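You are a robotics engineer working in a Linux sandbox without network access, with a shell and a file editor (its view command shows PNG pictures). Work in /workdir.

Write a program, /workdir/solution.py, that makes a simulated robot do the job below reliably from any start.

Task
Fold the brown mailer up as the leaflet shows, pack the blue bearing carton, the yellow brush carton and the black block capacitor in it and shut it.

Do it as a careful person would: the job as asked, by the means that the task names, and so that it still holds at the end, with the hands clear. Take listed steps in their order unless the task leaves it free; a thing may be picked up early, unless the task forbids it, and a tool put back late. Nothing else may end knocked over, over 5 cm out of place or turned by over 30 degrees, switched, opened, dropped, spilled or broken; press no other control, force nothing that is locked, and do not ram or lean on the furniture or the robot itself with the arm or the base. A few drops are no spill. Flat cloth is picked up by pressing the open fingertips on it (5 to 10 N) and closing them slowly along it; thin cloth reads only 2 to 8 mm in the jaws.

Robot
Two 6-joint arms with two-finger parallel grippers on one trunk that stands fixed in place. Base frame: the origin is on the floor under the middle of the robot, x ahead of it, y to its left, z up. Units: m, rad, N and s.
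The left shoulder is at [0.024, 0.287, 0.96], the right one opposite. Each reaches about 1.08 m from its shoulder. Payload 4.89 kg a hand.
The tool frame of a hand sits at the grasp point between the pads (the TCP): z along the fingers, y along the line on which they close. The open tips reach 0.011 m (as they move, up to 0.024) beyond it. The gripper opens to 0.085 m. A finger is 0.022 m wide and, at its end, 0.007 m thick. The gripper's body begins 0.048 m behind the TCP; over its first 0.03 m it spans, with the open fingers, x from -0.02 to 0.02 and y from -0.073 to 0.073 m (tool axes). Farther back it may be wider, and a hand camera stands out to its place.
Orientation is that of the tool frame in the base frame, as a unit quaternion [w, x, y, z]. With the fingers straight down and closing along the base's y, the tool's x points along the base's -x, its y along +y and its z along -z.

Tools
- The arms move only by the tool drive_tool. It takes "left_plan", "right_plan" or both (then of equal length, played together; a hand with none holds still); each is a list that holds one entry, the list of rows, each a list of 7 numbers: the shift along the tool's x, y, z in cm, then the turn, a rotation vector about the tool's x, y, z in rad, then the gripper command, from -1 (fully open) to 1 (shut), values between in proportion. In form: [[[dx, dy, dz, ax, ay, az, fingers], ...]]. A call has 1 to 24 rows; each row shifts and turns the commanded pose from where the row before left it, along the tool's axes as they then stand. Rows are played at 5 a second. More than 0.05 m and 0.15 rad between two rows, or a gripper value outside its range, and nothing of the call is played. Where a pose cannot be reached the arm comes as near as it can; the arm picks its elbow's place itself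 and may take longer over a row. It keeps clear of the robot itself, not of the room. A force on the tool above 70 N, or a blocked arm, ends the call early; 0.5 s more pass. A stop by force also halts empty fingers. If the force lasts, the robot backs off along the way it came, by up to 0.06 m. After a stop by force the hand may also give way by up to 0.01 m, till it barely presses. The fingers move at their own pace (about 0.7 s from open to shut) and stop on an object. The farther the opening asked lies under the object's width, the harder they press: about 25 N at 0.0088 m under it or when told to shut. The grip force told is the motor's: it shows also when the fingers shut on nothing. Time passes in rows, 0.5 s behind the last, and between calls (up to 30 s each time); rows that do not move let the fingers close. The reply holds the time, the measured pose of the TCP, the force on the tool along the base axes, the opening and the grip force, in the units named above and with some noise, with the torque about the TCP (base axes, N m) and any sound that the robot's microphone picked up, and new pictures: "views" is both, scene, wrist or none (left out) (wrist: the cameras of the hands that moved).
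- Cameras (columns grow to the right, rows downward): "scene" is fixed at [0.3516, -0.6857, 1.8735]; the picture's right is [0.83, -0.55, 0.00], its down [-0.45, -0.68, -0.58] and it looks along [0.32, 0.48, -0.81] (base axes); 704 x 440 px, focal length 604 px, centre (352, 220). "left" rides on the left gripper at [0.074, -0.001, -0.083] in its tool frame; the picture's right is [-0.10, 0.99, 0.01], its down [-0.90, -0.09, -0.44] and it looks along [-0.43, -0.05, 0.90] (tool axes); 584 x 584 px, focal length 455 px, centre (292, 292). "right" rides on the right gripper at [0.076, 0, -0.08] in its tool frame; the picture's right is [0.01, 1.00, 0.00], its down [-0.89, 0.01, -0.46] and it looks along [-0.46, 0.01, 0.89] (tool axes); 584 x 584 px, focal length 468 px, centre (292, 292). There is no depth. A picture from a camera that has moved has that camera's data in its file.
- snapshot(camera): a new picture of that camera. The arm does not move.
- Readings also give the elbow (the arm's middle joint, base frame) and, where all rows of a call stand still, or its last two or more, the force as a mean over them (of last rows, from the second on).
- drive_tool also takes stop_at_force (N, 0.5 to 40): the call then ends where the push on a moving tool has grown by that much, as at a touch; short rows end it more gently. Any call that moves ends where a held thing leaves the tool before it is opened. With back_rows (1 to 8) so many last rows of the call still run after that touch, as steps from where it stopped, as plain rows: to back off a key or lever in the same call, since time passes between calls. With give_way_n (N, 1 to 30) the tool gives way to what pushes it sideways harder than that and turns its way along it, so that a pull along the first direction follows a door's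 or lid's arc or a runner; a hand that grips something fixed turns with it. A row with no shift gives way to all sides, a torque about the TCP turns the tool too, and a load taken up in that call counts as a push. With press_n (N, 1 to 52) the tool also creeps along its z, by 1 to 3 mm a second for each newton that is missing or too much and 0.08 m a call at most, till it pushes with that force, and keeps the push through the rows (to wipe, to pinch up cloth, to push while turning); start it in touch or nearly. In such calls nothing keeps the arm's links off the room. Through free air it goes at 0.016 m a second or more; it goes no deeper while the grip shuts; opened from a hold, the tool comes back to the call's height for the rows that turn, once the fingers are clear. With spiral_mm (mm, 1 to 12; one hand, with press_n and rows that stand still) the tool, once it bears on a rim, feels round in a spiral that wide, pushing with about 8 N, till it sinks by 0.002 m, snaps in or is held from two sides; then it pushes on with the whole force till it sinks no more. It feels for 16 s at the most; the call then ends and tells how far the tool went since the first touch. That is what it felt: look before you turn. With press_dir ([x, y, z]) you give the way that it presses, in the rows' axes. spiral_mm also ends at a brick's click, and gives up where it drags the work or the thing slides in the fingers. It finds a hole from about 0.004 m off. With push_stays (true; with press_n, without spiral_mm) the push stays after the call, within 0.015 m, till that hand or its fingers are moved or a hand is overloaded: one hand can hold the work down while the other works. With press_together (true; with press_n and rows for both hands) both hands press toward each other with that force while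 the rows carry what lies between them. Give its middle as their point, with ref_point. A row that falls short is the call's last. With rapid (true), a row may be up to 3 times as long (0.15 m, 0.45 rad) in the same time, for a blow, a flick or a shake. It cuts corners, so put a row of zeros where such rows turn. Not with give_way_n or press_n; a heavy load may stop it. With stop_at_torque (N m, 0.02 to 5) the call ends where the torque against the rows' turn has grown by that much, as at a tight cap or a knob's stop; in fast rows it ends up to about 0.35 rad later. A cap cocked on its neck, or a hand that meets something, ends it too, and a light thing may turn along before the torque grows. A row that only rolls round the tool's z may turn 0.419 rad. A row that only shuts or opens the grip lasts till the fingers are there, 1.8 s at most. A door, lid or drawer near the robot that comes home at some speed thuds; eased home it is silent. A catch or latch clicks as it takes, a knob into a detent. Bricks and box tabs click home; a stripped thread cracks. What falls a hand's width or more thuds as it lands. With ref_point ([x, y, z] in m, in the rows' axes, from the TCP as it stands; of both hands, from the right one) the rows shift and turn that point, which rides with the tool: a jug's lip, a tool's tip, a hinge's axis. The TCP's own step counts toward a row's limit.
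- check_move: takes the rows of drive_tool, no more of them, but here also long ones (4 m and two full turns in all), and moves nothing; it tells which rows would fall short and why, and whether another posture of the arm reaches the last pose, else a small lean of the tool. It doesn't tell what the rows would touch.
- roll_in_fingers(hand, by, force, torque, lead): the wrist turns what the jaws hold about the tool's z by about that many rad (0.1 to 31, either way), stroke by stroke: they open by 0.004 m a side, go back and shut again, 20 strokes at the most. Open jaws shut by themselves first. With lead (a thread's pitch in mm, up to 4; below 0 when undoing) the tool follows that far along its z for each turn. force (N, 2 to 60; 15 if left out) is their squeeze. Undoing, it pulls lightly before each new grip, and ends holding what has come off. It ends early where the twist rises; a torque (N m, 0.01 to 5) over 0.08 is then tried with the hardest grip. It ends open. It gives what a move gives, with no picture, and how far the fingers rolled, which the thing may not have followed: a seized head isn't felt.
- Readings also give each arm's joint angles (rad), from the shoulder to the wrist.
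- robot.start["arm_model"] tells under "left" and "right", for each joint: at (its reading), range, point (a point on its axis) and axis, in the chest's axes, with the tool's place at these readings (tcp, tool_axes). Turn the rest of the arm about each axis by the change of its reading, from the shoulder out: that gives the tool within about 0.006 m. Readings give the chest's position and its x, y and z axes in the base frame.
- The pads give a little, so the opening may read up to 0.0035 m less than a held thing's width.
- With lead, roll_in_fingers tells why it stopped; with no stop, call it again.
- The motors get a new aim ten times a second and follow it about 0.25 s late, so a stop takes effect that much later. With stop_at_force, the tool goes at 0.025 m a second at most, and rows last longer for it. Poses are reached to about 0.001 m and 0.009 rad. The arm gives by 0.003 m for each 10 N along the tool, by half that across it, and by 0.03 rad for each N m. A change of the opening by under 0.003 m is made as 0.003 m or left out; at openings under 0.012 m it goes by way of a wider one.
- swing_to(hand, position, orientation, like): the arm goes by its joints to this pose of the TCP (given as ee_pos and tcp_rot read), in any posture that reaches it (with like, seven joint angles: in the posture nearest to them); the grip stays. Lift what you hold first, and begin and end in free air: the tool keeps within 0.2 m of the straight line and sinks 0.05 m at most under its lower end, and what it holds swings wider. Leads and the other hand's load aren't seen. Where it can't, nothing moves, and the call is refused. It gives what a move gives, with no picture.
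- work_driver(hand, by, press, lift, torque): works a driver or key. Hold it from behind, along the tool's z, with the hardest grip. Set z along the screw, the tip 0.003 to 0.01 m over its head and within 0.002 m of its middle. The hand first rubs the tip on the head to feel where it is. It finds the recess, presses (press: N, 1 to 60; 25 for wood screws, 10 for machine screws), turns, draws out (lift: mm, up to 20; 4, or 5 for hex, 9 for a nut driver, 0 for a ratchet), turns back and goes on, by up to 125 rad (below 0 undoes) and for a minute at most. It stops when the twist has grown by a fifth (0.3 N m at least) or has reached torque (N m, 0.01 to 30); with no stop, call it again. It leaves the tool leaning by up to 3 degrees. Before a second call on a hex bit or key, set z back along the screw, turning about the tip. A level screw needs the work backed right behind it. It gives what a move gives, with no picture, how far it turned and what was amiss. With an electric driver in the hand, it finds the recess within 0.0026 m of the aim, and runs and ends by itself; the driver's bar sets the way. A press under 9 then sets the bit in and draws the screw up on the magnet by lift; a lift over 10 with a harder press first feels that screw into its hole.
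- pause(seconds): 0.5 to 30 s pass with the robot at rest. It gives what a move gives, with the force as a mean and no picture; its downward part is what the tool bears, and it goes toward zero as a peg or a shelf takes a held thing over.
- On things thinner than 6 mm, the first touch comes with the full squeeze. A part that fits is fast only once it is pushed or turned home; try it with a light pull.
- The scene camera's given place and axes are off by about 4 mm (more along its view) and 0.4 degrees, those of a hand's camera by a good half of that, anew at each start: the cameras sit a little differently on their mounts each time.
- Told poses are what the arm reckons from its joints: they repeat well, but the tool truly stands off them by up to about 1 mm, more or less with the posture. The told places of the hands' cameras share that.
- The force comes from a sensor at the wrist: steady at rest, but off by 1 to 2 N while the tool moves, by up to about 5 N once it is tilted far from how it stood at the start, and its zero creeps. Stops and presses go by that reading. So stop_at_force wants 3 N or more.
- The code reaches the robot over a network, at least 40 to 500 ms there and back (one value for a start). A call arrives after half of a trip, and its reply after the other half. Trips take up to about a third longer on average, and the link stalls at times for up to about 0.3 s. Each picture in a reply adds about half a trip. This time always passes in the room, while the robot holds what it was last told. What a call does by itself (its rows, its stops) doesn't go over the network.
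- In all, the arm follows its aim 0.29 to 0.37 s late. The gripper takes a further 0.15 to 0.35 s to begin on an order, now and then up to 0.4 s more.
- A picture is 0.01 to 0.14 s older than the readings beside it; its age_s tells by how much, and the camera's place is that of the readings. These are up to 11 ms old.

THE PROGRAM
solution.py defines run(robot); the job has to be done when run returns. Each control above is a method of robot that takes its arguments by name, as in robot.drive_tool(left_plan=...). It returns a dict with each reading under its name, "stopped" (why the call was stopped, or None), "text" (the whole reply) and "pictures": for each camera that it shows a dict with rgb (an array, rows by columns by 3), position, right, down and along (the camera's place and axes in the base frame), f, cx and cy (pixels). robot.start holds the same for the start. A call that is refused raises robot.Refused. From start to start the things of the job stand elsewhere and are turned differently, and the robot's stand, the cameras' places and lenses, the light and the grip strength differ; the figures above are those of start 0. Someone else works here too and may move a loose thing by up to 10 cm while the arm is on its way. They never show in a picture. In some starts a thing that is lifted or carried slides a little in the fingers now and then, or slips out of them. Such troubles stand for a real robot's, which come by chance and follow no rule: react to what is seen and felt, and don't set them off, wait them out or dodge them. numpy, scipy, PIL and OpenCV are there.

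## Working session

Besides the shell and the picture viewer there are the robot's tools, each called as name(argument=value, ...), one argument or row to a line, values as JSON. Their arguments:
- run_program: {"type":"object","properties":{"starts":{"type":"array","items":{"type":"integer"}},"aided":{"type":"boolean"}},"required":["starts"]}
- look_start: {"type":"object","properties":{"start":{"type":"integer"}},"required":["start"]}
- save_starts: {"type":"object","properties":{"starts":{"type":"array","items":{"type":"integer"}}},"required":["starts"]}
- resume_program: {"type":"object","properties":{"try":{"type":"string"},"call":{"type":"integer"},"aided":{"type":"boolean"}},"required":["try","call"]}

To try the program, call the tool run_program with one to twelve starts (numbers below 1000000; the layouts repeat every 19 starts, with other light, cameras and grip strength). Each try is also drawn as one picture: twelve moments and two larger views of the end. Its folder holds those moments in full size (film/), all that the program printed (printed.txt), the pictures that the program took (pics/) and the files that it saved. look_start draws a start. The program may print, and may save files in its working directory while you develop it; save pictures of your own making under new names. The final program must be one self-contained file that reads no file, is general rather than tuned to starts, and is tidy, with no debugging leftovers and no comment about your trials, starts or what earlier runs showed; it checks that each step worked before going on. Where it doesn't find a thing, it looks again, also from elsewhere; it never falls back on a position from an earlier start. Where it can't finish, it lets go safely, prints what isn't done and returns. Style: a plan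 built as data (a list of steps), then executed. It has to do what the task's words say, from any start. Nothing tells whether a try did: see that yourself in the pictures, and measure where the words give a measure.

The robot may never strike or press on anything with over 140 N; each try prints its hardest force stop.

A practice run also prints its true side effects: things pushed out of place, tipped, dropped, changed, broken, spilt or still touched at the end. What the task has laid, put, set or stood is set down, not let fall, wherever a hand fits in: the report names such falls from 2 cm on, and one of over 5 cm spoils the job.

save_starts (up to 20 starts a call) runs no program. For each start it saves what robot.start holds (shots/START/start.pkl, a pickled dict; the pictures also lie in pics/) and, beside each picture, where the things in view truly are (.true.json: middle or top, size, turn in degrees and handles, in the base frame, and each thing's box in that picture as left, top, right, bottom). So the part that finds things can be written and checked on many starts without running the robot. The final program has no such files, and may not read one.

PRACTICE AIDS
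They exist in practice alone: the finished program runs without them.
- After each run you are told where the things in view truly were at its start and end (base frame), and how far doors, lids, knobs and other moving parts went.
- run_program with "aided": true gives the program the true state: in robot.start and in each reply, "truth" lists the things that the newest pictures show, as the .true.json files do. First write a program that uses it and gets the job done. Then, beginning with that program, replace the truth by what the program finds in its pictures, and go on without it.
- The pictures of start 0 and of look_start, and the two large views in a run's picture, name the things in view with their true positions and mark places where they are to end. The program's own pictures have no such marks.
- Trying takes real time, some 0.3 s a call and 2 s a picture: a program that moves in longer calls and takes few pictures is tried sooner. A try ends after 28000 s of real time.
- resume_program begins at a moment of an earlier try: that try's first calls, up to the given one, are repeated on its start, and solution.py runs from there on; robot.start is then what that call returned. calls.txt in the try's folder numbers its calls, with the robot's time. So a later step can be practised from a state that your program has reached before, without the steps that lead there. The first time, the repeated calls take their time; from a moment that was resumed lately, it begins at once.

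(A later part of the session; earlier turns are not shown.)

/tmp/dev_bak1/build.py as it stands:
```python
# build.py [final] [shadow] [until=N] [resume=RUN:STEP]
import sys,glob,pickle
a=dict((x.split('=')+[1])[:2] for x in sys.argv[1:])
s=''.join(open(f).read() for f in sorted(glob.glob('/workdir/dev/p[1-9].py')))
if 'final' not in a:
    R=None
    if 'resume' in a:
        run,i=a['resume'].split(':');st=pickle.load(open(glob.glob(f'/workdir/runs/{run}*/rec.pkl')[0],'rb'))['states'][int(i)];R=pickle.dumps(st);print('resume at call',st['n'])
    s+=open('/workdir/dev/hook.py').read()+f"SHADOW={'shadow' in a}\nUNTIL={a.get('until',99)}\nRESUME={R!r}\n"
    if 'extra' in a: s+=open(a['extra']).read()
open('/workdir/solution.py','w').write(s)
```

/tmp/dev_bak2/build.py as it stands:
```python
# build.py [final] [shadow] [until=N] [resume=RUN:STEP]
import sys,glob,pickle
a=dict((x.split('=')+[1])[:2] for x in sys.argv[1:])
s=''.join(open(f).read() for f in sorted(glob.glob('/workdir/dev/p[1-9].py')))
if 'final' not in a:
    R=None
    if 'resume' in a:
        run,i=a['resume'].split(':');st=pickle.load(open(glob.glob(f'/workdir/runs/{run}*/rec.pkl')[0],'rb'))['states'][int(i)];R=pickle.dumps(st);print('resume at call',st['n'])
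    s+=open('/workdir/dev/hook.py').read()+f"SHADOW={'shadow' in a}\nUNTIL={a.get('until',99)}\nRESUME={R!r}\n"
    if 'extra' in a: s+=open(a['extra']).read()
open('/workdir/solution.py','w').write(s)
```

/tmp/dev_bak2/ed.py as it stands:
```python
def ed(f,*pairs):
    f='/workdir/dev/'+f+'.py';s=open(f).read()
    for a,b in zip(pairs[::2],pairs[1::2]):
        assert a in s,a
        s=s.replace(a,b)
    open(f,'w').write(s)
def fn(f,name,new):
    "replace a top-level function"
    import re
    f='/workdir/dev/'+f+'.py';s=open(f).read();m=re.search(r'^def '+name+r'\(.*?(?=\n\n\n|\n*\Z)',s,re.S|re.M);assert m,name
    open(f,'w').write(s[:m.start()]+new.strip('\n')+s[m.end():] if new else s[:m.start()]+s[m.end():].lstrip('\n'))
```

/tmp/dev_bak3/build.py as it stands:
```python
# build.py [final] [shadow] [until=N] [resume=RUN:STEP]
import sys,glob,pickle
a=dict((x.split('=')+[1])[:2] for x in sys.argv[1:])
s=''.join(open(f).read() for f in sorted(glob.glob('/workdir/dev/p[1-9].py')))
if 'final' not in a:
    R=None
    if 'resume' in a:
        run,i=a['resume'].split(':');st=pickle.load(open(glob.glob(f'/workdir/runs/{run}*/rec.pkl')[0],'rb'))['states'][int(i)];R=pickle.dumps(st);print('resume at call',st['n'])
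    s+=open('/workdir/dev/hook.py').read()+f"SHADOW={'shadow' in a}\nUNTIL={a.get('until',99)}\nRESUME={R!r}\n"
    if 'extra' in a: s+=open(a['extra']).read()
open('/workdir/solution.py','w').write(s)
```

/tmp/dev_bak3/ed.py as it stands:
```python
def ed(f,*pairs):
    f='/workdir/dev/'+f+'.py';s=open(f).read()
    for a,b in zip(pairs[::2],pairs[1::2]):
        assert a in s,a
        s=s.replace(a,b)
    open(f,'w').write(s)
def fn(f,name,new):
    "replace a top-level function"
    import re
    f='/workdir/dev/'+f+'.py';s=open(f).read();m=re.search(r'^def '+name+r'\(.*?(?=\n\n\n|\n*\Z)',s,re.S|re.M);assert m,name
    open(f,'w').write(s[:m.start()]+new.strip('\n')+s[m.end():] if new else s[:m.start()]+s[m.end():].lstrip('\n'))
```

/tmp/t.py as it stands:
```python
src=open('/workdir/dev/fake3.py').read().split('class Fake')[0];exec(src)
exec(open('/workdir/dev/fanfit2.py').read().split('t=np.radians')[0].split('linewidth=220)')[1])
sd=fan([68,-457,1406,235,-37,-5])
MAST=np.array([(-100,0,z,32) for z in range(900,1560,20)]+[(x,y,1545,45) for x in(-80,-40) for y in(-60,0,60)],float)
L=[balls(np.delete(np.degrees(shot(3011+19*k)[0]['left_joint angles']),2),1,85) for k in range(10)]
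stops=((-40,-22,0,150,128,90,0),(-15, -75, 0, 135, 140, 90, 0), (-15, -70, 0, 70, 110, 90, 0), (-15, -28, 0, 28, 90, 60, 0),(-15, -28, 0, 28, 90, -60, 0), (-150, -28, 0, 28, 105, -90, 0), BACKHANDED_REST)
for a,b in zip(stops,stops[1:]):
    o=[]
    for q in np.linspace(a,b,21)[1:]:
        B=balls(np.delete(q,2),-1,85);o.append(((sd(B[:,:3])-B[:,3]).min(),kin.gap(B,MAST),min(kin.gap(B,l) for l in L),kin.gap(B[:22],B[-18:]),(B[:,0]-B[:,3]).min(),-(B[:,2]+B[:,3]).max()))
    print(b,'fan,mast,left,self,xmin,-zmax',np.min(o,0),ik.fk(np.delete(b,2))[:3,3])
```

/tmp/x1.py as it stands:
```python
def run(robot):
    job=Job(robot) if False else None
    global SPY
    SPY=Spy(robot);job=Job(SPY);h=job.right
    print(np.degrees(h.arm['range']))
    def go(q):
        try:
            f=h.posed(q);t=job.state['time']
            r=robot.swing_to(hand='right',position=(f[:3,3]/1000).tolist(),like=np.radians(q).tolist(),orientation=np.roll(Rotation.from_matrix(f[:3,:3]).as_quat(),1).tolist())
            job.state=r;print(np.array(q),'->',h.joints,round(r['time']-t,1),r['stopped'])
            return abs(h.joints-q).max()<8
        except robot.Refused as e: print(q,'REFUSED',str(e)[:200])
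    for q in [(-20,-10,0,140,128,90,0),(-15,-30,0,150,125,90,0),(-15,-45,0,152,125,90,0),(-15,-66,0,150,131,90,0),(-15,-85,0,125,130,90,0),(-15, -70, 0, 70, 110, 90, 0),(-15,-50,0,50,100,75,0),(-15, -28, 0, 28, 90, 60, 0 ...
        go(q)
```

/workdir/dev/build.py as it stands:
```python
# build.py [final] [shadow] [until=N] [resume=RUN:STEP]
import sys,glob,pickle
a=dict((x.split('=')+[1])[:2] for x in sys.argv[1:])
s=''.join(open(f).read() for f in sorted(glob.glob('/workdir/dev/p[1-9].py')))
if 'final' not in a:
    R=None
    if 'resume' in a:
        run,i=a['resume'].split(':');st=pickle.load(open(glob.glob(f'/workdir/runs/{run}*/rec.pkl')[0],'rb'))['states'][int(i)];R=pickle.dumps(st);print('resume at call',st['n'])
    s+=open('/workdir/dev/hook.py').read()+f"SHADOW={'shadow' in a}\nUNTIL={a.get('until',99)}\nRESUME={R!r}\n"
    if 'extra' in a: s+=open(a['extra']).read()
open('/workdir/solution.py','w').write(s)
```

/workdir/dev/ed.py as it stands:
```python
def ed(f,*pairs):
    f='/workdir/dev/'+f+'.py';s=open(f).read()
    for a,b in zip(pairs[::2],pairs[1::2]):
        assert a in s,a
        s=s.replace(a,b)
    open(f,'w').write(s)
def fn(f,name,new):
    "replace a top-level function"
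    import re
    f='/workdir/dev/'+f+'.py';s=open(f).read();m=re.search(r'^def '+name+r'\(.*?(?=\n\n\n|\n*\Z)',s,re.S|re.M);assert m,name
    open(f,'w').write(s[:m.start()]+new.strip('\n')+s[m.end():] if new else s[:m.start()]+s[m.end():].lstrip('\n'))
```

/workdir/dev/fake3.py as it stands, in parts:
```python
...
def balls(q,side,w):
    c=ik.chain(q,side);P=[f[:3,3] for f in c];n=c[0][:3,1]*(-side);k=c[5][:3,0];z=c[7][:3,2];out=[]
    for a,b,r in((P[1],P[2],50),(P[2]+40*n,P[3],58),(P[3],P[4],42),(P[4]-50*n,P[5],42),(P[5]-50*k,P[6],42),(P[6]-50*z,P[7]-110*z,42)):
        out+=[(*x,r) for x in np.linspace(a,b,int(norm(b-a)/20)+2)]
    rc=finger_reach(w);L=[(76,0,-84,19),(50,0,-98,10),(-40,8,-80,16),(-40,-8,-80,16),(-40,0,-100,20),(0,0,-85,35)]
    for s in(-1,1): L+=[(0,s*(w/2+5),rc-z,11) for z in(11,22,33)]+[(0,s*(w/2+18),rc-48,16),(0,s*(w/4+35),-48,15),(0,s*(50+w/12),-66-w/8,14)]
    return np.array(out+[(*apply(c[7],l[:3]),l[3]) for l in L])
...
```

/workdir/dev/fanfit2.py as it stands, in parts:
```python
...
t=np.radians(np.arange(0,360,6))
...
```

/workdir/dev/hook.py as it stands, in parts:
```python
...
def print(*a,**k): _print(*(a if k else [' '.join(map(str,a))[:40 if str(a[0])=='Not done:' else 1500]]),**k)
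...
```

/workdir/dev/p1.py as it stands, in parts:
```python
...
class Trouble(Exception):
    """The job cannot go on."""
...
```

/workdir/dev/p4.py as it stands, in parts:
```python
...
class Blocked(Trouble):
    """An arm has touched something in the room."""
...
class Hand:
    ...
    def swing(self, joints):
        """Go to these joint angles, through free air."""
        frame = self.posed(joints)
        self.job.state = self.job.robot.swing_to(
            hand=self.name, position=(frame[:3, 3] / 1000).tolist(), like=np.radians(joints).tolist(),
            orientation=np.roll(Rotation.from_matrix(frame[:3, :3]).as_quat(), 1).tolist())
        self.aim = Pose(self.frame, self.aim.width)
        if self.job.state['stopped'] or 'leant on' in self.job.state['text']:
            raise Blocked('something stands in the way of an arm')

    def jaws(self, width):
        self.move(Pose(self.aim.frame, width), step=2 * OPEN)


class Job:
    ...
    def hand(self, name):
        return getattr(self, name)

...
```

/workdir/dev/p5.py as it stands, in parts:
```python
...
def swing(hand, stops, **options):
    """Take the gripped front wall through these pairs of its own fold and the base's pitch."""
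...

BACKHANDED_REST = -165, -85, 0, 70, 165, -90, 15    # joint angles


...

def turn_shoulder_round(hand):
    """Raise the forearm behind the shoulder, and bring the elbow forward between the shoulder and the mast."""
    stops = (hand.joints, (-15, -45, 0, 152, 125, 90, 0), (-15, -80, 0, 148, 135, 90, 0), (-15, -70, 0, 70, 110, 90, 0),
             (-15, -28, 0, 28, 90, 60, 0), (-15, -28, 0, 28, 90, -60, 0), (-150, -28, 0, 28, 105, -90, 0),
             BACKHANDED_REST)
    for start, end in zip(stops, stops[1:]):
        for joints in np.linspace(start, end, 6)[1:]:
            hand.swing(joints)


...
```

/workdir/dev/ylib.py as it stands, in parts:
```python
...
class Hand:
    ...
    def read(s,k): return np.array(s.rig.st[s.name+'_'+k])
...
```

run_program(
  starts=[0],
  aided=true,
)

```text
start 0: the program ran to its end; ended at 35 s after 14 calls; force stops 0; side effects: none; picture: runs/071_start0/film.png
truly, at the start (base frame, m): brown mailer middle [0.726, 0.012, 0.729], turned -86.0 degrees; blue bearing carton middle [0.72, -0.328, 0.745], turned 178.0 degrees; brown mailer inside top [0.73, 0.012, 0.731], turned -86.0 degrees; yellow brush carton middle [0.824, -0.337, 0.745], turned -48.0 degrees; black block capacitor middle [0.916, -0.324, 0.746], turned -79.0 degrees; brown mailer left front ear middle [0.643, 0.119, 0.729], turned to -0.0 degrees (shut 90.0, open 0.0); brown mailer left outer wall middle [0.717, 0.146, 0.729], turned to -0.0 degrees (shut 90.0, open 0.0); brown mailer left wall top middle [0.714, 0.184, 0.729], turned to -0.0 degrees (shut 90.0, open 0.0); brown mailer front wall middle [0.649, 0.007, 0.729], turned to -0.0 degrees (shut 90.0, open 0.0); brown mailer left inner wall middle [0.711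, 0.222, 0.729], turned to -0.0 degrees (shut 90.0, open 0.0); brown mailer left back ear middle [0.793, 0.13, 0.729], turned to 0.0 degrees (shut 90.0, open 0.0); brown mailer back wall middle [0.803, 0.017, 0.729], turned to -0.0 degrees (shut 90.0, open 0.0); brown mailer right front ear middle [0.658, -0.106, 0.729], turned to -0.0 degrees (shut 90.0, open 0.0); brown mailer left lid wing middle [0.868, 0.134, 0.729], turned to 0.0 degrees (shut 90.0, open 0.0); order board middle [0.816, -0.325, 0.733], turned -95.0 degrees; brown mailer right inner wall middle [0.74, -0.198, 0.729], turned to -0.0 degrees (shut 90.0, open 0.0)
truly, at the end (base frame, m): brown mailer middle [0.726, 0.012, 0.729], turned -86.0 degrees; blue bearing carton middle [0.72, -0.328, 0.745], turned 178.0 degrees; brown mailer inside top [0.73, 0.012, 0.731], turned -86.0 degrees; yellow brush carton middle [0.824, -0.337, 0.745], turned -48.0 degrees; black block capacitor middle [0.916, -0.324, 0.746], turned -79.0 degrees; brown mailer left front ear middle [0.643, 0.119, 0.729], turned to -0.0 degrees (shut 90.0, open 0.0); brown mailer left outer wall middle [0.717, 0.146, 0.729], turned to -0.0 degrees (shut 90.0, open 0.0); brown mailer left wall top middle [0.714, 0.184, 0.729], turned to -0.0 degrees (shut 90.0, open 0.0); brown mailer front wall middle [0.649, 0.007, 0.729], turned to -0.0 degrees (shut 90.0, open 0.0); brown mailer left inner wall middle [0.711, 0.222, 0.729], turned to -0.0 degrees (shut 90.0, open 0.0); brown mailer left back ear middle [0.793, 0.13, 0.729], turned to 0.0 degrees (shut 90.0, open 0.0); brown mailer back wall middle [0.803, 0.017, 0.729], turned to -0.0 degrees (shut 90.0, open 0.0); brown mailer right front ear middle [0.658, -0.106, 0.729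], turned to -0.0 degrees (shut 90.0, open 0.0); brown mailer left lid wing middle [0.868, 0.134, 0.729], turned to 0.0 degrees (shut 90.0, open 0.0); brown mailer right outer wall middle [0.735, -0.122, 0.729], turned to -0.0 degrees (shut 90.0, open 0.0); brown mailer lid middle [0.878, 0.022, 0.729], turned to -0.0 degrees (shut 90.0, open 0.0)
truly, parts that move: brown mailer left front ear turns from 90 (shut) to 0 (open) degrees: -0 at the start, -0 to -0 on the way, -0 at the end; brown mailer left outer wall turns from 90 (shut) to 0 (open) degrees: -0 at the start, -0 to -0 on the way, -0 at the end; brown mailer left wall top turns from 90 (shut) to 0 (open) degrees: -0 at the start, -0 to -0 on the way, -0 at the end; brown mailer front wall turns from 90 (shut) to 0 (open) degrees: -0 at the start, -0 to -0 on the way, -0 at the end; brown mailer left inner wall turns from 90 (shut) to 0 (open) degrees: -0 at the start, -0 to -0 on the way, -0 at the end; brown mailer left back ear turns from 90 (shut) to 0 (open) degrees: 0 at the start, 0 to 0 on the way, 0 at the end; brown mailer back wall turns from 90 (shut) to 0 (open) degrees: -0 at the start, -0 to -0 on the way, -0 at the end; brown mailer right front ear turns from 90 (shut) to 0 (open) degrees: -0 at the start, -0 to -0 on the way, -0 at the end
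[[-170.  170.]
 [ -95.  112.]
 [   0.    0.]
 [   2.  164.]
 [ -66.  273.]
 [-170.  170.]
 [-175.  175.]]
[-20 -10   0 140 128  90   0] -> [-20.  -10.1   0.  140.1 128.1  90.    0.2] 1.8 None
[-15 -30   0 150 125  90   0] -> [-15.  -29.9   0.  149.9 125.   90.1   0.1] 1.8 None
[-15 -45   0 152 125  90   0] -> [-15.  -45.    0.  152.  125.   90.    0.2] 1.8 None
[-15 -66   0 150 131  90   0] -> [-14.8 -65.9   0.  150.  131.2  90.2   0.2] 1.8 None
[-15 -85   0 125 130  90   0] -> [  46.8  -33.6    0.   134.3  163.1 -102.1    0.5] 5.0 stopped (right hand): the arm was blocked (forearm on something outside); the commanded pose is now the measured one
[-15 -70   0  70 110  90   0] -> [  46.7  -33.7    0.   134.4  163.  -102.1    0.7] 1.4 stopped (right hand): the arm was blocked (forearm on something outside); the commanded pose is now the measured one
[-15 -50   0  50 100  75   0] -> [  46.7  -33.7    0.   134.3  163.  -102.1    0.6] 1.4 stopped (right hand): the arm was blocked (forearm on something outside); the commanded pose is now the measured one
[-15 -28   0  28  90  60   0] -> [-14.9 -28.    0.   28.1  90.1  60.1   0.1] 4.8 None
[-15 -28   0  28  90 -60   0] -> [-15.1 -28.    0.   28.1  90.1 -60.2   0.1] 3.8 None
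[-60 -28   0  28  95 -70   0] -> [-60.3 -28.    0.   27.9  94.9 -70.5  -0.1] 2.3 None
[-105  -28    0   28  100  -80    0] -> [-105.2  -28.2    0.    28.3  100.   -80.3    0.1] 2.4 None
[-150  -28    0   28  105  -90    0] -> [-150.6  -28.     0.    27.8  104.8  -91.    -0.1] 2.4 None
[-158  -56    0   49  135  -90    7] -> [-158.   -56.1    0.    49.2  135.   -90.1    7.1] 2.0 None
[-165  -85    0   70  165  -90   15] -> [-165.   -85.1    0.    70.3  164.9  -90.1   15. ] 2.0 None
```

```bash
cd /workdir && cat > /tmp/t2.py <<'EOF'
exec(open('/tmp/t.py').read().split('stops=')[0])
def cl(q):
    B=balls(np.delete(q,2),-1,85);d=sd(B[:,:3])-B[:,3]
    return (d.min(),kin.gap(B,MAST),kin.gap(B[:22],B[-18:]))
for j1 in(-25,-15,-5):
  for j2 in(-70,-62):
    print(j1,j2)
    for j5 in(60,90,120,150,180):
        print('  j5',j5,np.array([min(cl((j1,j2,0,j4,j5,90,0))[:2]) for j4 in range(150,59,-10)]))
EOF
OMP_NUM_THREADS=1 python3 /tmp/t2.py
```

```text
-25 -70
  j5 60 [53. 29. 45. 65. 65. 65. 61. 46. 46. 19.]
  j5 90 [53. 29. 45. 65. 65. 65. 51. 51. 44. 47.]
  j5 120 [53. 29. 45. 65. 65. 49. 46. 62. 65. 65.]
  j5 150 [53. 29. 45. 65. 65. 48. 51. 65. 65. 65.]
  j5 180 [53. 29. 45. 65. 65. 47. 60. 60. 65. 65.]
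-25 -62
  j5 60 [46.  4. -2. 23. 55. 55. 55. 49. 51. 46.]
  j5 90 [46.  4. -2. 23. 55. 55. 55. 49. 53. 55.]
  j5 120 [46.  4. -2. 23. 55. 55. 55. 48. 51. 55.]
  j5 150 [46.  4. -2. 23. 55. 55. 48. 46. 48. 55.]
  j5 180 [46.  4. -2. 23. 55. 55. 46. 46. 46. 55.]
-15 -70
  j5 60 [ 49.  21.  35.  66. 107. 107.  92.  91.  71.  60.]
  j5 90 [ 49.  21.  35.  66. 101.  92.  91.  78.  72.  91.]
  j5 120 [ 49.  21.  35.  66. 100.  91.  94.  97. 127. 141.]
  j5 150 [ 49.  21.  35.  66. 100.  91. 104. 120. 141. 141.]
  j5 180 [ 49.  21.  35.  66.  98.  93. 108. 109. 133. 141.]
-15 -62
  j5 60 [ 49.   4. -10.  13.  47.  89.  93.  91.  87.  67.]
  j5 90 [ 49.   4. -10.  13.  47.  89.  98.  92. 101. 105.]
  j5 120 [ 49.   4. -10.  13.  47.  89.  94.  93. 110. 127.]
  j5 150 [ 49.   4. -10.  13.  47.  89.  91.  93. 100. 126.]
  j5 180 [ 49.   4. -10.  13.  47.  89.  91.  92.  96. 122.]
-5 -70
  j5 60 [ 47.  13.  24.  52.  88. 109. 115. 120. 104. 109.]
  j5 90 [ 47.  13.  24.  52.  88.  95. 108.  96. 101. 144.]
  j5 120 [ 47.  13.  24.  52.  88. 114. 110. 127. 170. 185.]
  j5 150 [ 47.  13.  24.  52.  88. 115. 135. 173. 185. 185.]
  j5 180 [ 47.  13.  24.  52.  88. 126. 148. 161. 185. 185.]
-5 -62
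  j5 60 [ 52.   6. -17.   3.  33.  72.  95. 105. 101.  91.]
  j5 90 [ 52.   6. -17.   3.  33.  72. 107. 115. 113. 129.]
  j5 120 [ 52.   6. -17.   3.  33.  72. 117. 141. 165. 185.]
  j5 150 [ 52.   6. -17.   3.  33.  72. 117. 137. 154. 185.]
  j5 180 [ 52.   6. -17.   3.  33.  72. 117. 130. 148. 184.]
```

View /workdir/runs/069_start3049/film.png

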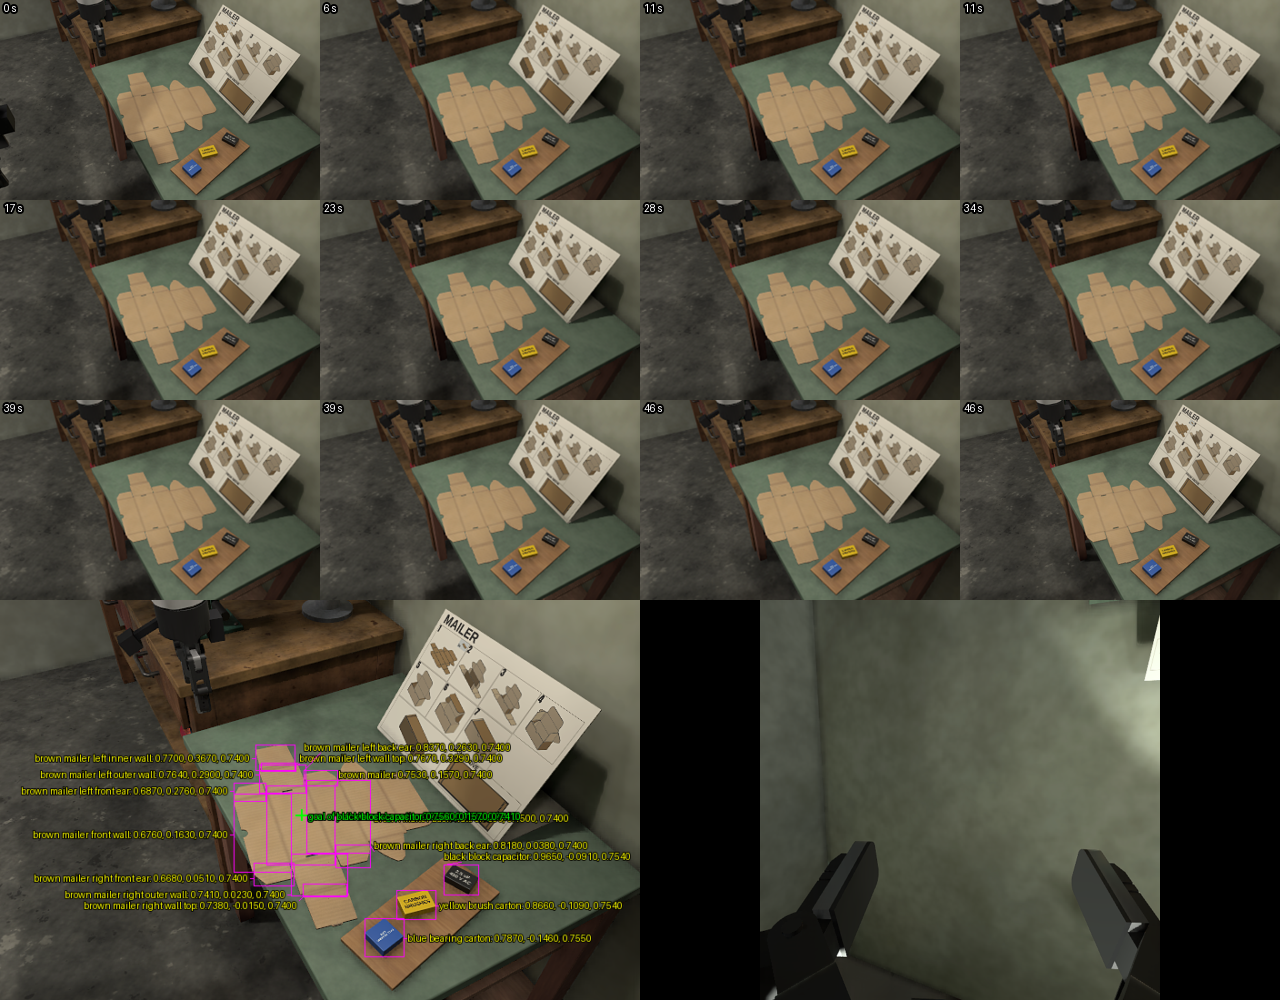

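```bash
cd /workdir && python3 - <<'EOF'
s=open('/tmp/x1.py').read()
s=s[:s.index('    for q in [(-20')].replace("    print(np.degrees(h.arm['range']))\n","")+'''    for q in [(-20,-10,0,140,128,90,0),(-15,-45,0,152,125,90,0),(-15,-70,0,152,125,90,0),(-15,-70,0,120,165,90,0),(-15,-70,0,90,135,90,0),(-15,-70,0,70,110,90,0),(-15,-73,0,73,110,90,0),(-15,-76,0,76,110,90,0),(-15,-79,0,79,110,90,0),(-15,-82,0,82,110,90,0)]:
        if not go(q): break
'''
open('/tmp/x1.py','w').write(s)
EOF
python3 dev/build.py extra=/tmp/x1.py
```

```text
(no output)
```

run_program(
  starts=[0],
  aided=true,
)

```text
start 0: the program ran to its end; ended at 19 s after 10 calls; force stops 0; side effects: none; picture: runs/072_start0/film.png
truly, at the start (base frame, m): brown mailer middle [0.726, 0.012, 0.729], turned -86.0 degrees; blue bearing carton middle [0.72, -0.328, 0.745], turned 178.0 degrees; brown mailer inside top [0.73, 0.012, 0.731], turned -86.0 degrees; yellow brush carton middle [0.824, -0.337, 0.745], turned -48.0 degrees; black block capacitor middle [0.916, -0.324, 0.746], turned -79.0 degrees; brown mailer left front ear middle [0.643, 0.119, 0.729], turned to -0.0 degrees (shut 90.0, open 0.0); brown mailer left outer wall middle [0.717, 0.146, 0.729], turned to -0.0 degrees (shut 90.0, open 0.0); brown mailer left wall top middle [0.714, 0.184, 0.729], turned to -0.0 degrees (shut 90.0, open 0.0); brown mailer front wall middle [0.649, 0.007, 0.729], turned to -0.0 degrees (shut 90.0, open 0.0); brown mailer left inner wall middle [0.711, 0.222, 0.729], turned to -0.0 degrees (shut 90.0, open 0.0); brown mailer left back ear middle [0.793, 0.13, 0.729], turned to 0.0 degrees (shut 90.0, open 0.0); brown mailer back wall middle [0.803, 0.017, 0.729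], turned to -0.0 degrees (shut 90.0, open 0.0); brown mailer right front ear middle [0.658, -0.106, 0.729], turned to -0.0 degrees (shut 90.0, open 0.0); brown mailer left lid wing middle [0.868, 0.134, 0.729], turned to 0.0 degrees (shut 90.0, open 0.0); order board middle [0.816, -0.325, 0.733], turned -95.0 degrees; brown mailer right inner wall middle [0.74, -0.198, 0.729], turned to -0.0 degrees (shut 90.0, open 0.0)
truly, at the end (base frame, m): brown mailer middle [0.726, 0.012, 0.729], turned -86.0 degrees; blue bearing carton middle [0.72, -0.328, 0.745], turned 178.0 degrees; brown mailer inside top [0.73, 0.012, 0.731], turned -86.0 degrees; yellow brush carton middle [0.824, -0.337, 0.745], turned -48.0 degrees; black block capacitor middle [0.916, -0.324, 0.746], turned -79.0 degrees; brown mailer left front ear middle [0.643, 0.119, 0.729], turned to -0.0 degrees (shut 90.0, open 0.0); brown mailer left outer wall middle [0.717, 0.146, 0.729], turned to -0.0 degrees (shut 90.0, open 0.0); brown mailer left wall top middle [0.714, 0.184, 0.729], turned to -0.0 degrees (shut 90.0, open 0.0); brown mailer front wall middle [0.649, 0.007, 0.729], turned to -0.0 degrees (shut 90.0, open 0.0); brown mailer left inner wall middle [0.711, 0.222, 0.729], turned to -0.0 degrees (shut 90.0, open 0.0); brown mailer left back ear middle [0.793, 0.13, 0.729], turned to 0.0 degrees (shut 90.0, open 0.0); brown mailer back wall middle [0.803, 0.017, 0.729], turned to -0.0 degrees (shut 90.0, open 0.0); brown mailer right front ear middle [0.658, -0.106, 0.729], turned to -0.0 degrees (shut 90.0, open 0.0); brown mailer left lid wing middle [0.868, 0.134, 0.729], turned to 0.0 degrees (shut 90.0, open 0.0); brown mailer right outer wall middle [0.735, -0.122, 0.729],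 turned to -0.0 degrees (shut 90.0, open 0.0); brown mailer lid middle [0.878, 0.022, 0.729], turned to -0.0 degrees (shut 90.0, open 0.0)
truly, parts that move: brown mailer left front ear turns from 90 (shut) to 0 (open) degrees: -0 at the start, -0 to -0 on the way, -0 at the end; brown mailer left outer wall turns from 90 (shut) to 0 (open) degrees: -0 at the start, -0 to -0 on the way, -0 at the end; brown mailer left wall top turns from 90 (shut) to 0 (open) degrees: -0 at the start, -0 to -0 on the way, -0 at the end; brown mailer front wall turns from 90 (shut) to 0 (open) degrees: -0 at the start, -0 to -0 on the way, -0 at the end; brown mailer left inner wall turns from 90 (shut) to 0 (open) degrees: -0 at the start, -0 to -0 on the way, -0 at the end; brown mailer left back ear turns from 90 (shut) to 0 (open) degrees: 0 at the start, 0 to 0 on the way, 0 at the end; brown mailer back wall turns from 90 (shut) to 0 (open) degrees: -0 at the start, -0 to -0 on the way, -0 at the end; brown mailer right front ear turns from 90 (shut) to 0 (open) degrees: -0 at the start, -0 to -0 on the way, -0 at the end
[-20 -10   0 140 128  90   0] -> [-20.  -10.1   0.  140.  128.   90.   -0.2] 1.8 None
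[-15 -45   0 152 125  90   0] -> [-15.2 -45.2   0.  152.1 125.   89.9  -0.2] 2.1 None
[-15 -70   0 152 125  90   0] -> [-15.3 -70.2   0.  151.9 124.6  89.7  -0.2] 1.9 None
[-15 -70   0 120 165  90   0] -> [-15.  -70.    0.  119.7 164.3  90.    0.1] 2.2 None
[-15 -70   0  90 135  90   0] -> [-15.  -69.9   0.   89.6 134.4  90.    0.1] 2.1 None
[-15 -70   0  70 110  90   0] -> [-15.  -70.    0.   69.9 109.9  89.9  -0.1] 2.0 None
[-15 -73   0  73 110  90   0] -> [-15.  -73.    0.   73.1 110.1  89.9  -0.1] 1.5 None
[-15 -76   0  76 110  90   0] -> [-14.9 -75.9   0.   76.  110.1  90.   -0.2] 1.5 None
[-15 -79   0  79 110  90   0] -> [-14.9 -79.    0.   79.1 110.1  90.   -0.2] 1.7 None
[-15 -82   0  82 110  90   0] -> [-14.9 -82.    0.   82.1 110.1  90.   -0.2] 1.5 None
```

```bash
cd /workdir && cat > /tmp/e.py <<'EOF'
exec(open('/workdir/dev/ed.py').read())
fn('p5','turn_shoulder_round','')
ed('p5','''BACKHANDED_REST = -165, -85, 0, 70, 165, -90, 15    # joint angles
''','''# Joint angles that raise the forearm behind the shoulder, then bring the elbow forward between shoulder and mast.
BACKHANDED_REST = -165, -85, 0, 70, 165, -90, 15
SHOULDER_TURN = ((-25, -33, 0, 151, 126, 90, 0), (-15, -45, 0, 152, 125, 90, 0), (-15, -75, 0, 152, 115, 90, 0),
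                 (-15, -75, 0, 120, 162, 90, 0), (-15, -70, 0, 90, 135, 90, 0), (-15, -50, 0, 50, 100, 75, 0),
                 (-15, -28, 0, 28, 90, 60, 0), (-15, -28, 0, 28, 90, -60, 0), (-60, -28, 0, 28, 95, -70, 0),
                 (-105, -28, 0, 28, 100, -80, 0), (-150, -28, 0, 28, 105, -90, 0), (-158, -56, 0, 49, 135, -90, 7),
                 BACKHANDED_REST)
''','''            turn_shoulder_round(hand)
''','''            for joints in SHOULDER_TURN:
                hand.swing(joints)
''')
ed('p4','''            raise Blocked('something stands in the way of an arm')

    def jaws''','''            raise Blocked('something stands in the way of an arm')
        if abs(self.joints - joints).max() > 10:
            raise Trouble('the arm has taken another posture')

    def jaws''')
EOF
python3 /tmp/e.py; python3 dev/build.py
```

```text
(no output)
```

run_program(
  starts=[3049],
  aided=true,
)

```text
start 3049: the program ran to its end; ended at 553 s after 209 calls; force stops 0; side effects: none; picture: runs/073_start3049/film.png
truly, at the start (base frame, m): brown mailer middle [0.753, 0.157, 0.74], turned -95.0 degrees; blue bearing carton middle [0.787, -0.146, 0.755], turned -163.0 degrees; brown mailer inside top [0.756, 0.157, 0.741], turned -95.0 degrees; yellow brush carton middle [0.866, -0.109, 0.754], turned -5.0 degrees; black block capacitor middle [0.965, -0.091, 0.754], turned -59.0 degrees; brown mailer front wall middle [0.676, 0.163, 0.74], turned to -0.0 degrees (shut 90.0, open 0.0); brown mailer left front ear middle [0.687, 0.276, 0.74], turned to -0.0 degrees (shut 90.0, open 0.0); brown mailer left outer wall middle [0.764, 0.29, 0.74], turned to -0.0 degrees (shut 90.0, open 0.0); brown mailer right front ear middle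 [0.668, 0.051, 0.74], turned to -0.0 degrees (shut 90.0, open 0.0); brown mailer left wall top middle [0.767, 0.329, 0.74], turned to -0.0 degrees (shut 90.0, open 0.0); brown mailer left inner wall middle [0.77, 0.367, 0.74], turned to -0.0 degrees (shut 90.0, open 0.0); brown mailer back wall middle [0.829, 0.15, 0.74], turned to -0.0 degrees (shut 90.0, open 0.0); brown mailer right outer wall middle [0.741, 0.023, 0.74], turned to -0.0 degrees (shut 90.0, open 0.0); brown mailer left back ear middle [0.837, 0.263, 0.74], turned to 0.0 degrees (shut 90.0, open 0.0); brown mailer right wall top middle [0.738, -0.015, 0.74], turned to -0.0 degrees (shut 90.0, open 0.0); brown mailer right back ear middle [0.818, 0.038, 0.74], turned to 0.0 degrees (shut 90.0, open 0.0)
truly, at the end (base frame, m): brown mailer middle [0.759, 0.258, 0.74], turned -64.0 degrees; blue bearing carton middle [0.787, -0.146, 0.755], turned -163.0 degrees; brown mailer inside top [0.762, 0.259, 0.741], turned -64.0 degrees; yellow brush carton middle [0.866, -0.109, 0.754], turned -5.0 degrees; black block capacitor middle [0.965, -0.091, 0.754], turned -59.0 degrees; brown mailer left front ear middle [0.682, 0.326, 0.778], turned to 88.5 degrees (shut 90.0, open 0.0); brown mailer front wall middle [0.709, 0.233, 0.772], turned to 65.5 degrees (shut 90.0, open 0.0); brown mailer left back ear middle [0.753, 0.367, 0.778], turned to 72.1 degrees (shut 90.0, open 0.0); brown mailer right lid wing middle [0.893, 0.199, 0.835], turned to 0.2 degrees (shut 90.0, open 0.0); brown mailer left lid wing middle [0.794, 0.4, 0.835], turned to 0.0 degrees (shut 90.0, open 0.0); brown mailer right inner wall middle [0.848, 0.077, 0.782], turned to 14.8 degrees (shut 90.0, open 0.0); brown mailer right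 front ear middle [0.766, 0.155, 0.778], turned to 90.0 degrees (shut 90.0, open 0.0); brown mailer left outer wall middle [0.699, 0.378, 0.74], turned to 0.1 degrees (shut 90.0, open 0.0); brown mailer lid middle [0.844, 0.3, 0.837], turned to 0.3 degrees (shut 90.0, open 0.0); brown mailer right back ear middle [0.842, 0.186, 0.777], turned to 71.0 degrees (shut 90.0, open 0.0); brown mailer back wall middle [0.812, 0.284, 0.771], turned to 61.0 degrees (shut 90.0, open 0.0)
truly, parts that move: brown mailer front wall turns from 90 (shut) to 0 (open) degrees: -0 at the start, -0 to 113.3 on the way, 65.5 at the end; brown mailer left front ear turns from 90 (shut) to 0 (open) degrees: -0 at the start, -0 to 153.1 on the way, 88.5 at the end; brown mailer left outer wall turns from 90 (shut) to 0 (open) degrees: -0 at the start, -0.1 to 0.6 on the way, 0.1 at the end; brown mailer right front ear turns from 90 (shut) to 0 (open) degrees: -0 at the start, -0 to 155.5 on the way, 90 at the end; brown mailer left wall top turns from 90 (shut) to 0 (open) degrees: -0 at the start, -0.1 to 0.1 on the way, -0.1 at the end; brown mailer left inner wall turns from 90 (shut) to 0 (open) degrees: -0 at the start, -0 to -0 on the way, 0 at the end; brown mailer back wall turns from 90 (shut) to 0 (open) degrees: -0 at the start, -0 to 119.5 on the way, 61 at the end; brown mailer right outer wall turns from 90 (shut) to 0 (open) degrees: -0 at the start, -0 to 87.8 on the way, 16 at the end
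check failed in lift the right side flap
check failed in lift the right side flap
check failed in lift the right side flap
Stopped at "lift the right side flap": its check failed.
Not done: lift the right side flap; roll
```

```bash
cd /workdir; grep -v "hardest press" runs/073_start3049/log.txt | awk '/^#13/,0' | head -50 | cut -c1-200; grep -E "^#|see|!" runs/073_start3049/log.txt | grep -v "\['hardest" | head -50 | cut -c1-200
```

```text
#13 fold in the right front ear call 144 t 337.7
    . 145 L[-43.4 65.3 48.2] F[0.9 0.6 1.2] w2.8 g26 R[ -12.9 -142.4 183.5] F[ 0. -0.1 0.9] w0.0 g25
    . 146 L[-53.6 64.9 47.9] F[-0.3 0.5 0.7] w2.8 g26 R[ -73.7 -123.7 68.1] F[-0.2 -0.4 0.5] w0.0 g25
    . 147 L[-43.7 65.3 47.6] F[-0.5 0.6 1.1] w2.8 g27 R[ -64. -123.3 35.2] F[0. 0.4 0.4] w0.0 g25
    . 148 L[-44.2 65.3 47.8] F[-0.3 2. 0.3] w3.2 g26 R[-20. -76.1 34.9] F[ 1.5 -1.3 1.3] w0.0 g25
    . 149 L[-44.1 65.4 47.9] F[-0.3 1.7 0.1] w3.2 g26 R[-20.1 -75.8 34.6] F[ 1.5 -0.7 1.1] w0.0 g25
    . 150 L[-43.8 65.1 47.7] F[-0.2 0.6 0.7] w2.8 g26 R[ -28.1 -122.1 95.2] F[ 0.3 -0.3 -0.1] w0.0 g25
    . 151 L[-43.8 65.1 48. ] F[-0.2 1.3 1.5] w2.8 g26 R[ -16.5 -143.8 196.2] F[ 0.2 -0.3 0.9] w85.2 g0
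  see 152 moved[ 0.  -0.1 -0. ] n[255, 252] 1s B=60(61) RFE=88(90) err[ 1.2  1.1 -0.2]
#14 lift the right side flap call 153 t 367.2
    . 154 L[-43.8 65.3 48. ] F[-0.1 1.1 1.3] w2.8 g26 R[ -13.6 -141.8 183.4] F[ 0.3 -0.1 0.8] w0.0 g24
    . 155 L[-21.1 60.5 48. ] F[0.1 1.3 0.8] w2.8 g25 R[ -28.1 -204. 111.4] F[0.9 0.4 1.3] w0.0 g23
    . 156 L[-44.1 64.7 48.2] F[1.3 1.2 1. ] w2.8 g26 R[ -23.5 -277.8 44.9] F[ 0.7 -0. 1.6] w0.0 g25
    . 157 L[-17.1 65.3 80.5] F[ 0.3 -0.1 1.9] w2.8 g26 R[ -23.4 -278. 44.8] F[ 0.8 -0.1 1.7] w0.0 g24
    . 158 L[-16.3 70.6 81.2] F[ 0.4 15. 5. ] w3.2 g26 R[ -23.1 -238.3 20.4] F[ 0.4 -17.3 2.4] w0.0 g24
    . 159 L[-43.9 64.8 47.7] F[0.1 2.5 2.4] w2.8 g26 R[ -23.3 -230. 19.5] F[ 0.6 -0.9 1.5] w0.0 g23
    . 160 L[-44.3 64.6 47.5] F[0.4 0.7 1.6] w2.8 g26 R[ -22.9 -184.7 104.1] F[ 0.8 -0.1 0.7] w0.0 g25
    . 161 L[-44.3 64.6 47.5] F[0.6 0.6 1.5] w2.8 g26 R[-23.1 -94.1 142.9] F[ 0.5 -0.9 1.3] w0.0 g23
    . 162 L[-44.3 64.6 47.4] F[0.5 0.7 1.6] w2.8 g26 R[-23.2 -94. 142.9] F[ 0.6 -0.6 1.5] w0.0 g24
    . 163 L[-44.5 65. 47.7] F[0.1 2.5 1.9] w2.8 g26 R[ -23.2 -223.6 47.4] F[ 1.9 -2.6 2.9] w0.0 g24
    . 164 L[-59. 63.3 47.7] F[0.1 1. 0.8] w2.8 g26 R[ -61.3 -233.6 119.9] F[ 1. -0.4 0.5] w0.0 g24
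    . 165 L[-43.8 64.5 47.1] F[-0.8 0.4 1.4] w3.2 g26 R[-46.9 -80.3 107.4] F[ 0.1 -0.9 -0.1] w0.0 g24
    . 166 L[-43.8 64.5 47. ] F[-0.9 0.9 1.3] w3.2 g26 R[-42.5 -70.7 103.8] F[ 0.2 -0.5 1.1] w0.0 g24
    . 167 L[-44.4 64.7 47.1] F[-0.1 0.3 1.5] w3.2 g26 R[-42.4 -70.8 83.7] F[ 0.2 -0.2 -0.2] w0.0 g24
    . 168 L[-44.3 64.8 47.2] F[-0.1 0.4 1.1] w2.8 g26 R[-42.7 -71.1 143.8] F[ 0.3 -0.9 0.1] w0.0 g24
    . 169 L[-44.3 64.8 47.2] F[-0.2 0.6 1.2] w2.8 g26 R[ -16.5 -143.7 196.1] F[0.1 0.3 0.7] w85.2 g0
  see 170 moved[-0.6  0.6 -0.5] n[225, 216] 1s B=61(61) RO=24(37) err[ 0.3  0.5 -0.8]
  CHECK FAILED
    . 172 L[-44.2 63.8 47.2] F[0.1 0.6 1.7] w2.8 g26 R[ -12.1 -142.5 183.6] F[0.5 0.2 0.6] w0.0 g23
    . 173 L[-23.1 60.2 46.9] F[-0.7 1.4 1.1] w3.2 g27 R[ -29.9 -202.9 111.2] F[ 0.4 -0.5 1.1] w0.0 g24
    . 174 L[-43.7 64. 47.2] F[0.9 1.3 1.3] w2.8 g27 R[ -24. -276.6 44.3] F[0.9 0.1 1.9] w0.0 g23
    . 175 L[-16.9 64.1 80.5] F[-0.2 -0.4 1.7] w3.2 g26 R[ -23.9 -276.6 44.1] F[ 1.2 -0.3 1.7] w0.0 g23
    . 176 L[-16.7 64.1 80. ] F[-0.4 -0.1 2.2] w3.2 g26 R[ -23.1 -228.8 19.6] F[ 1. -0.1 1.3] w0.0 g23
    . 177 L[-43.9 64.7 47.5] F[0.8 0.6 1.1] w2.8 g26 R[ -23.2 -229.1 19.5] F[1. 0. 1.1] w0.0 g23
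    . 178 L[-44.3 64.7 47.6] F[0.6 0.3 1.1] w2.8 g26 R[ -22.8 -184.4 104.4] F[ 1.2 -0.1 1.4] w0.0 g23
    . 179 L[-44.3 64.7 47.6] F[0.8 0.6 0.9] w2.8 g26 R[-22.7 -92.9 143.1] F[ 0.8 -0.3 1.7] w0.0 g22
    . 180 L[-44.3 64.7 47.6] F[0.7 0.7 1. ] w2.8 g26 R[-22.6 -93.3 143. ] F[ 0.6 -0.4 1.6] w0.0 g23
    . 181 L[-43.5 64.9 47. ] F[1. 3.7 0.8] w2.8 g26 R[ -23.9 -222.8 47.6] F[ 1.3 -2. 2.9] w0.0 g23
    . 182 L[-52.5 63.6 47.6] F[1.3 0.2 0.7] w2.8 g27 R[ -55.6 -232.4 120.6] F[ 0.4 -0.2 0.7] w0.0 g23
    . 183 L[-43.7 64.3 47.4] F[-0.4 1.7 0.7] w3.2 g26 R[-46.3 -79.6 108.2] F[ 0.3 -0.6 0.6] w0.0 g23
    . 184 L[-43.7 64.1 47.5] F[-0.2 1.8 0.6] w2.8 g26 R[-42.4 -69.9 105.1] F[ 0.2 -0.7 0.4] w0.0 g23
    . 185 L[-43.6 64.1 47.8] F[-0.9 1.1 0.8] w2.8 g27 R[-42. -70.2 84.8] F[ 0.4 -0.2 0.2] w0.0 g22
    . 186 L[-43.6 64.1 47.9] F[-0.6 0.9 0.7] w2.8 g26 R[-42.3 -70.2 144.7] F[ 0.3 -0.4 0.3] w0.0 g23
    . 187 L[-43.6 64.1 47.8] F[-0.9 1.1 1. ] w2.8 g26 R[ -15.8 -143.9 197. ] F[0.4 0. 1. ] w85.2 g0
  see 188 moved[0.6 0.1 0.1] n[224, 223] 1s B=61(61) RO=26(37) err[ 1.2  1.  -0.7]
  CHECK FAILED
    . 190 L[-44.1 64. 47.8] F[-0.6 1. 0.9] w2.8 g26 R[ -14.1 -142.1 184.5] F[0.4 0.1 1.1] w0.0 g23
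    . 191 L[-24.1 61.1 47.6] F[-0.5 0.5 1.5] w3.2 g26 R[ -30.5 -201.7 112.4] F[ 0.2 -0. 1.4] w0.0 g23
    . 192 L[-44.1 64.4 46.9] F[1. 0.7 1.8] w2.8 g26 R[ -23.4 -276.5 45.2] F[0.7 0.4 1.7] w0.0 g23
    . 193 L[-16.9 64.3 80.3] F[0.6 1.5 1.8] w3.2 g26 R[ -23.4 -276.4 44.8] F[1.3 0.3 2.1] w0.0 g23
#0 bring the elbows forward call 0 t 0.0
  ! 24 ['the right forearm leant on something, up to 18 N']
  ! 25 ['the right forearm leant on something, up to 18 N']
#1 find the flat mailer call 38 t 54.2
#2 feel the height of the table call 41 t 54.2
  ! 46 ['stopped in row 17 (left hand): the force on the tool changed by as much as was asked; the commanded pose now l']
#3 survey the table call 47 t 77.4
  see 055 moved[-1.  -0.9  0.1] n[321, 241, 171] 1s B=0(0) err[1.2 2.6 0.2]
#4 slide the front wall over the edge call 57 t 92.3
  see 059 moved[-0.4 -0.6  0. ] n[315, 162, 136] 1s B=0(0) err[-0.3  1.   0.3]
  see 067 moved[11.5 -9.9 -5.1] n[246, 195] 1s B=0(0) err[-0.6  1.2 -0.1]
#5 grip the front wall call 68 t 114.0
#6 fold up the back wall call 72 t 131.5
  see 076 moved[-0.8 -0.2 -0.3] n[175, 179] 0s B=0(2) err[-0.3  1.7 -0.3]
  see 094 moved[ 3.5 -0.9  0.1] n[273, 168] 1s B=60(60) err[0.8 0.8 0.1]
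#7 fold up the front wall call 95 t 206.6
  see 100 moved[-0.7 -0.2  0.3] n[255, 268] 0s B=60(61) err[0.5 1.5 0.4]
#8 have the mailer in the right hand call 101 t 223.4
  see 108 moved[0.7 0.5 0.1] n[308, 258] 0s B=61(61) err[0.3 1.1 0.5]
#9 fold in the left back ear call 109 t 239.3
  see 117 moved[ 0.1 -0.1 -0.1] n[307, 267] 1s B=62(62) LBE=70(75) err[0.8 1.8 0.5]
#10 fold in the left front ear call 118 t 265.9
  see 126 moved[-0.1  0.1  0.1] n[303, 289] 1s B=61(62) LFE=88(88) err[0.7 2.  0.6]
#11 pass the mailer to the left hand call 127 t 294.9
  see 134 moved[ 3.1 -0.3  0.2] n[246, 216] 0s B=62(62) err[ 1.1  0.9 -0.3]
#12 fold in the right back ear call 135 t 311.0
  see 143 moved[-0.2 -0.1  0.1] n[248, 257] 1s B=60(61) RBE=72(75) err[ 1.4  0.7 -0.2]
#13 fold in the right front ear call 144 t 337.7
  see 152 moved[ 0.  -0.1 -0. ] n[255, 252] 1s B=60(61) RFE=88(90) err[ 1.2  1.1 -0.2]
#14 lift the right side flap call 153 t 367.2
  see 170 moved[-0.6  0.6 -0.5] n[225, 216] 1s B=61(61) RO=24(37) err[ 0.3  0.5 -0.8]
  see 188 moved[0.6 0.1 0.1] n[224, 223] 1s B=61(61) RO=26(37) err[ 1.2  1.  -0.7]
  see 206 moved[0.2 0.2 0.4] n[220, 235] 1s B=60(61) RO=27(37) err[ 0.2  0.8 -0.3]
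```

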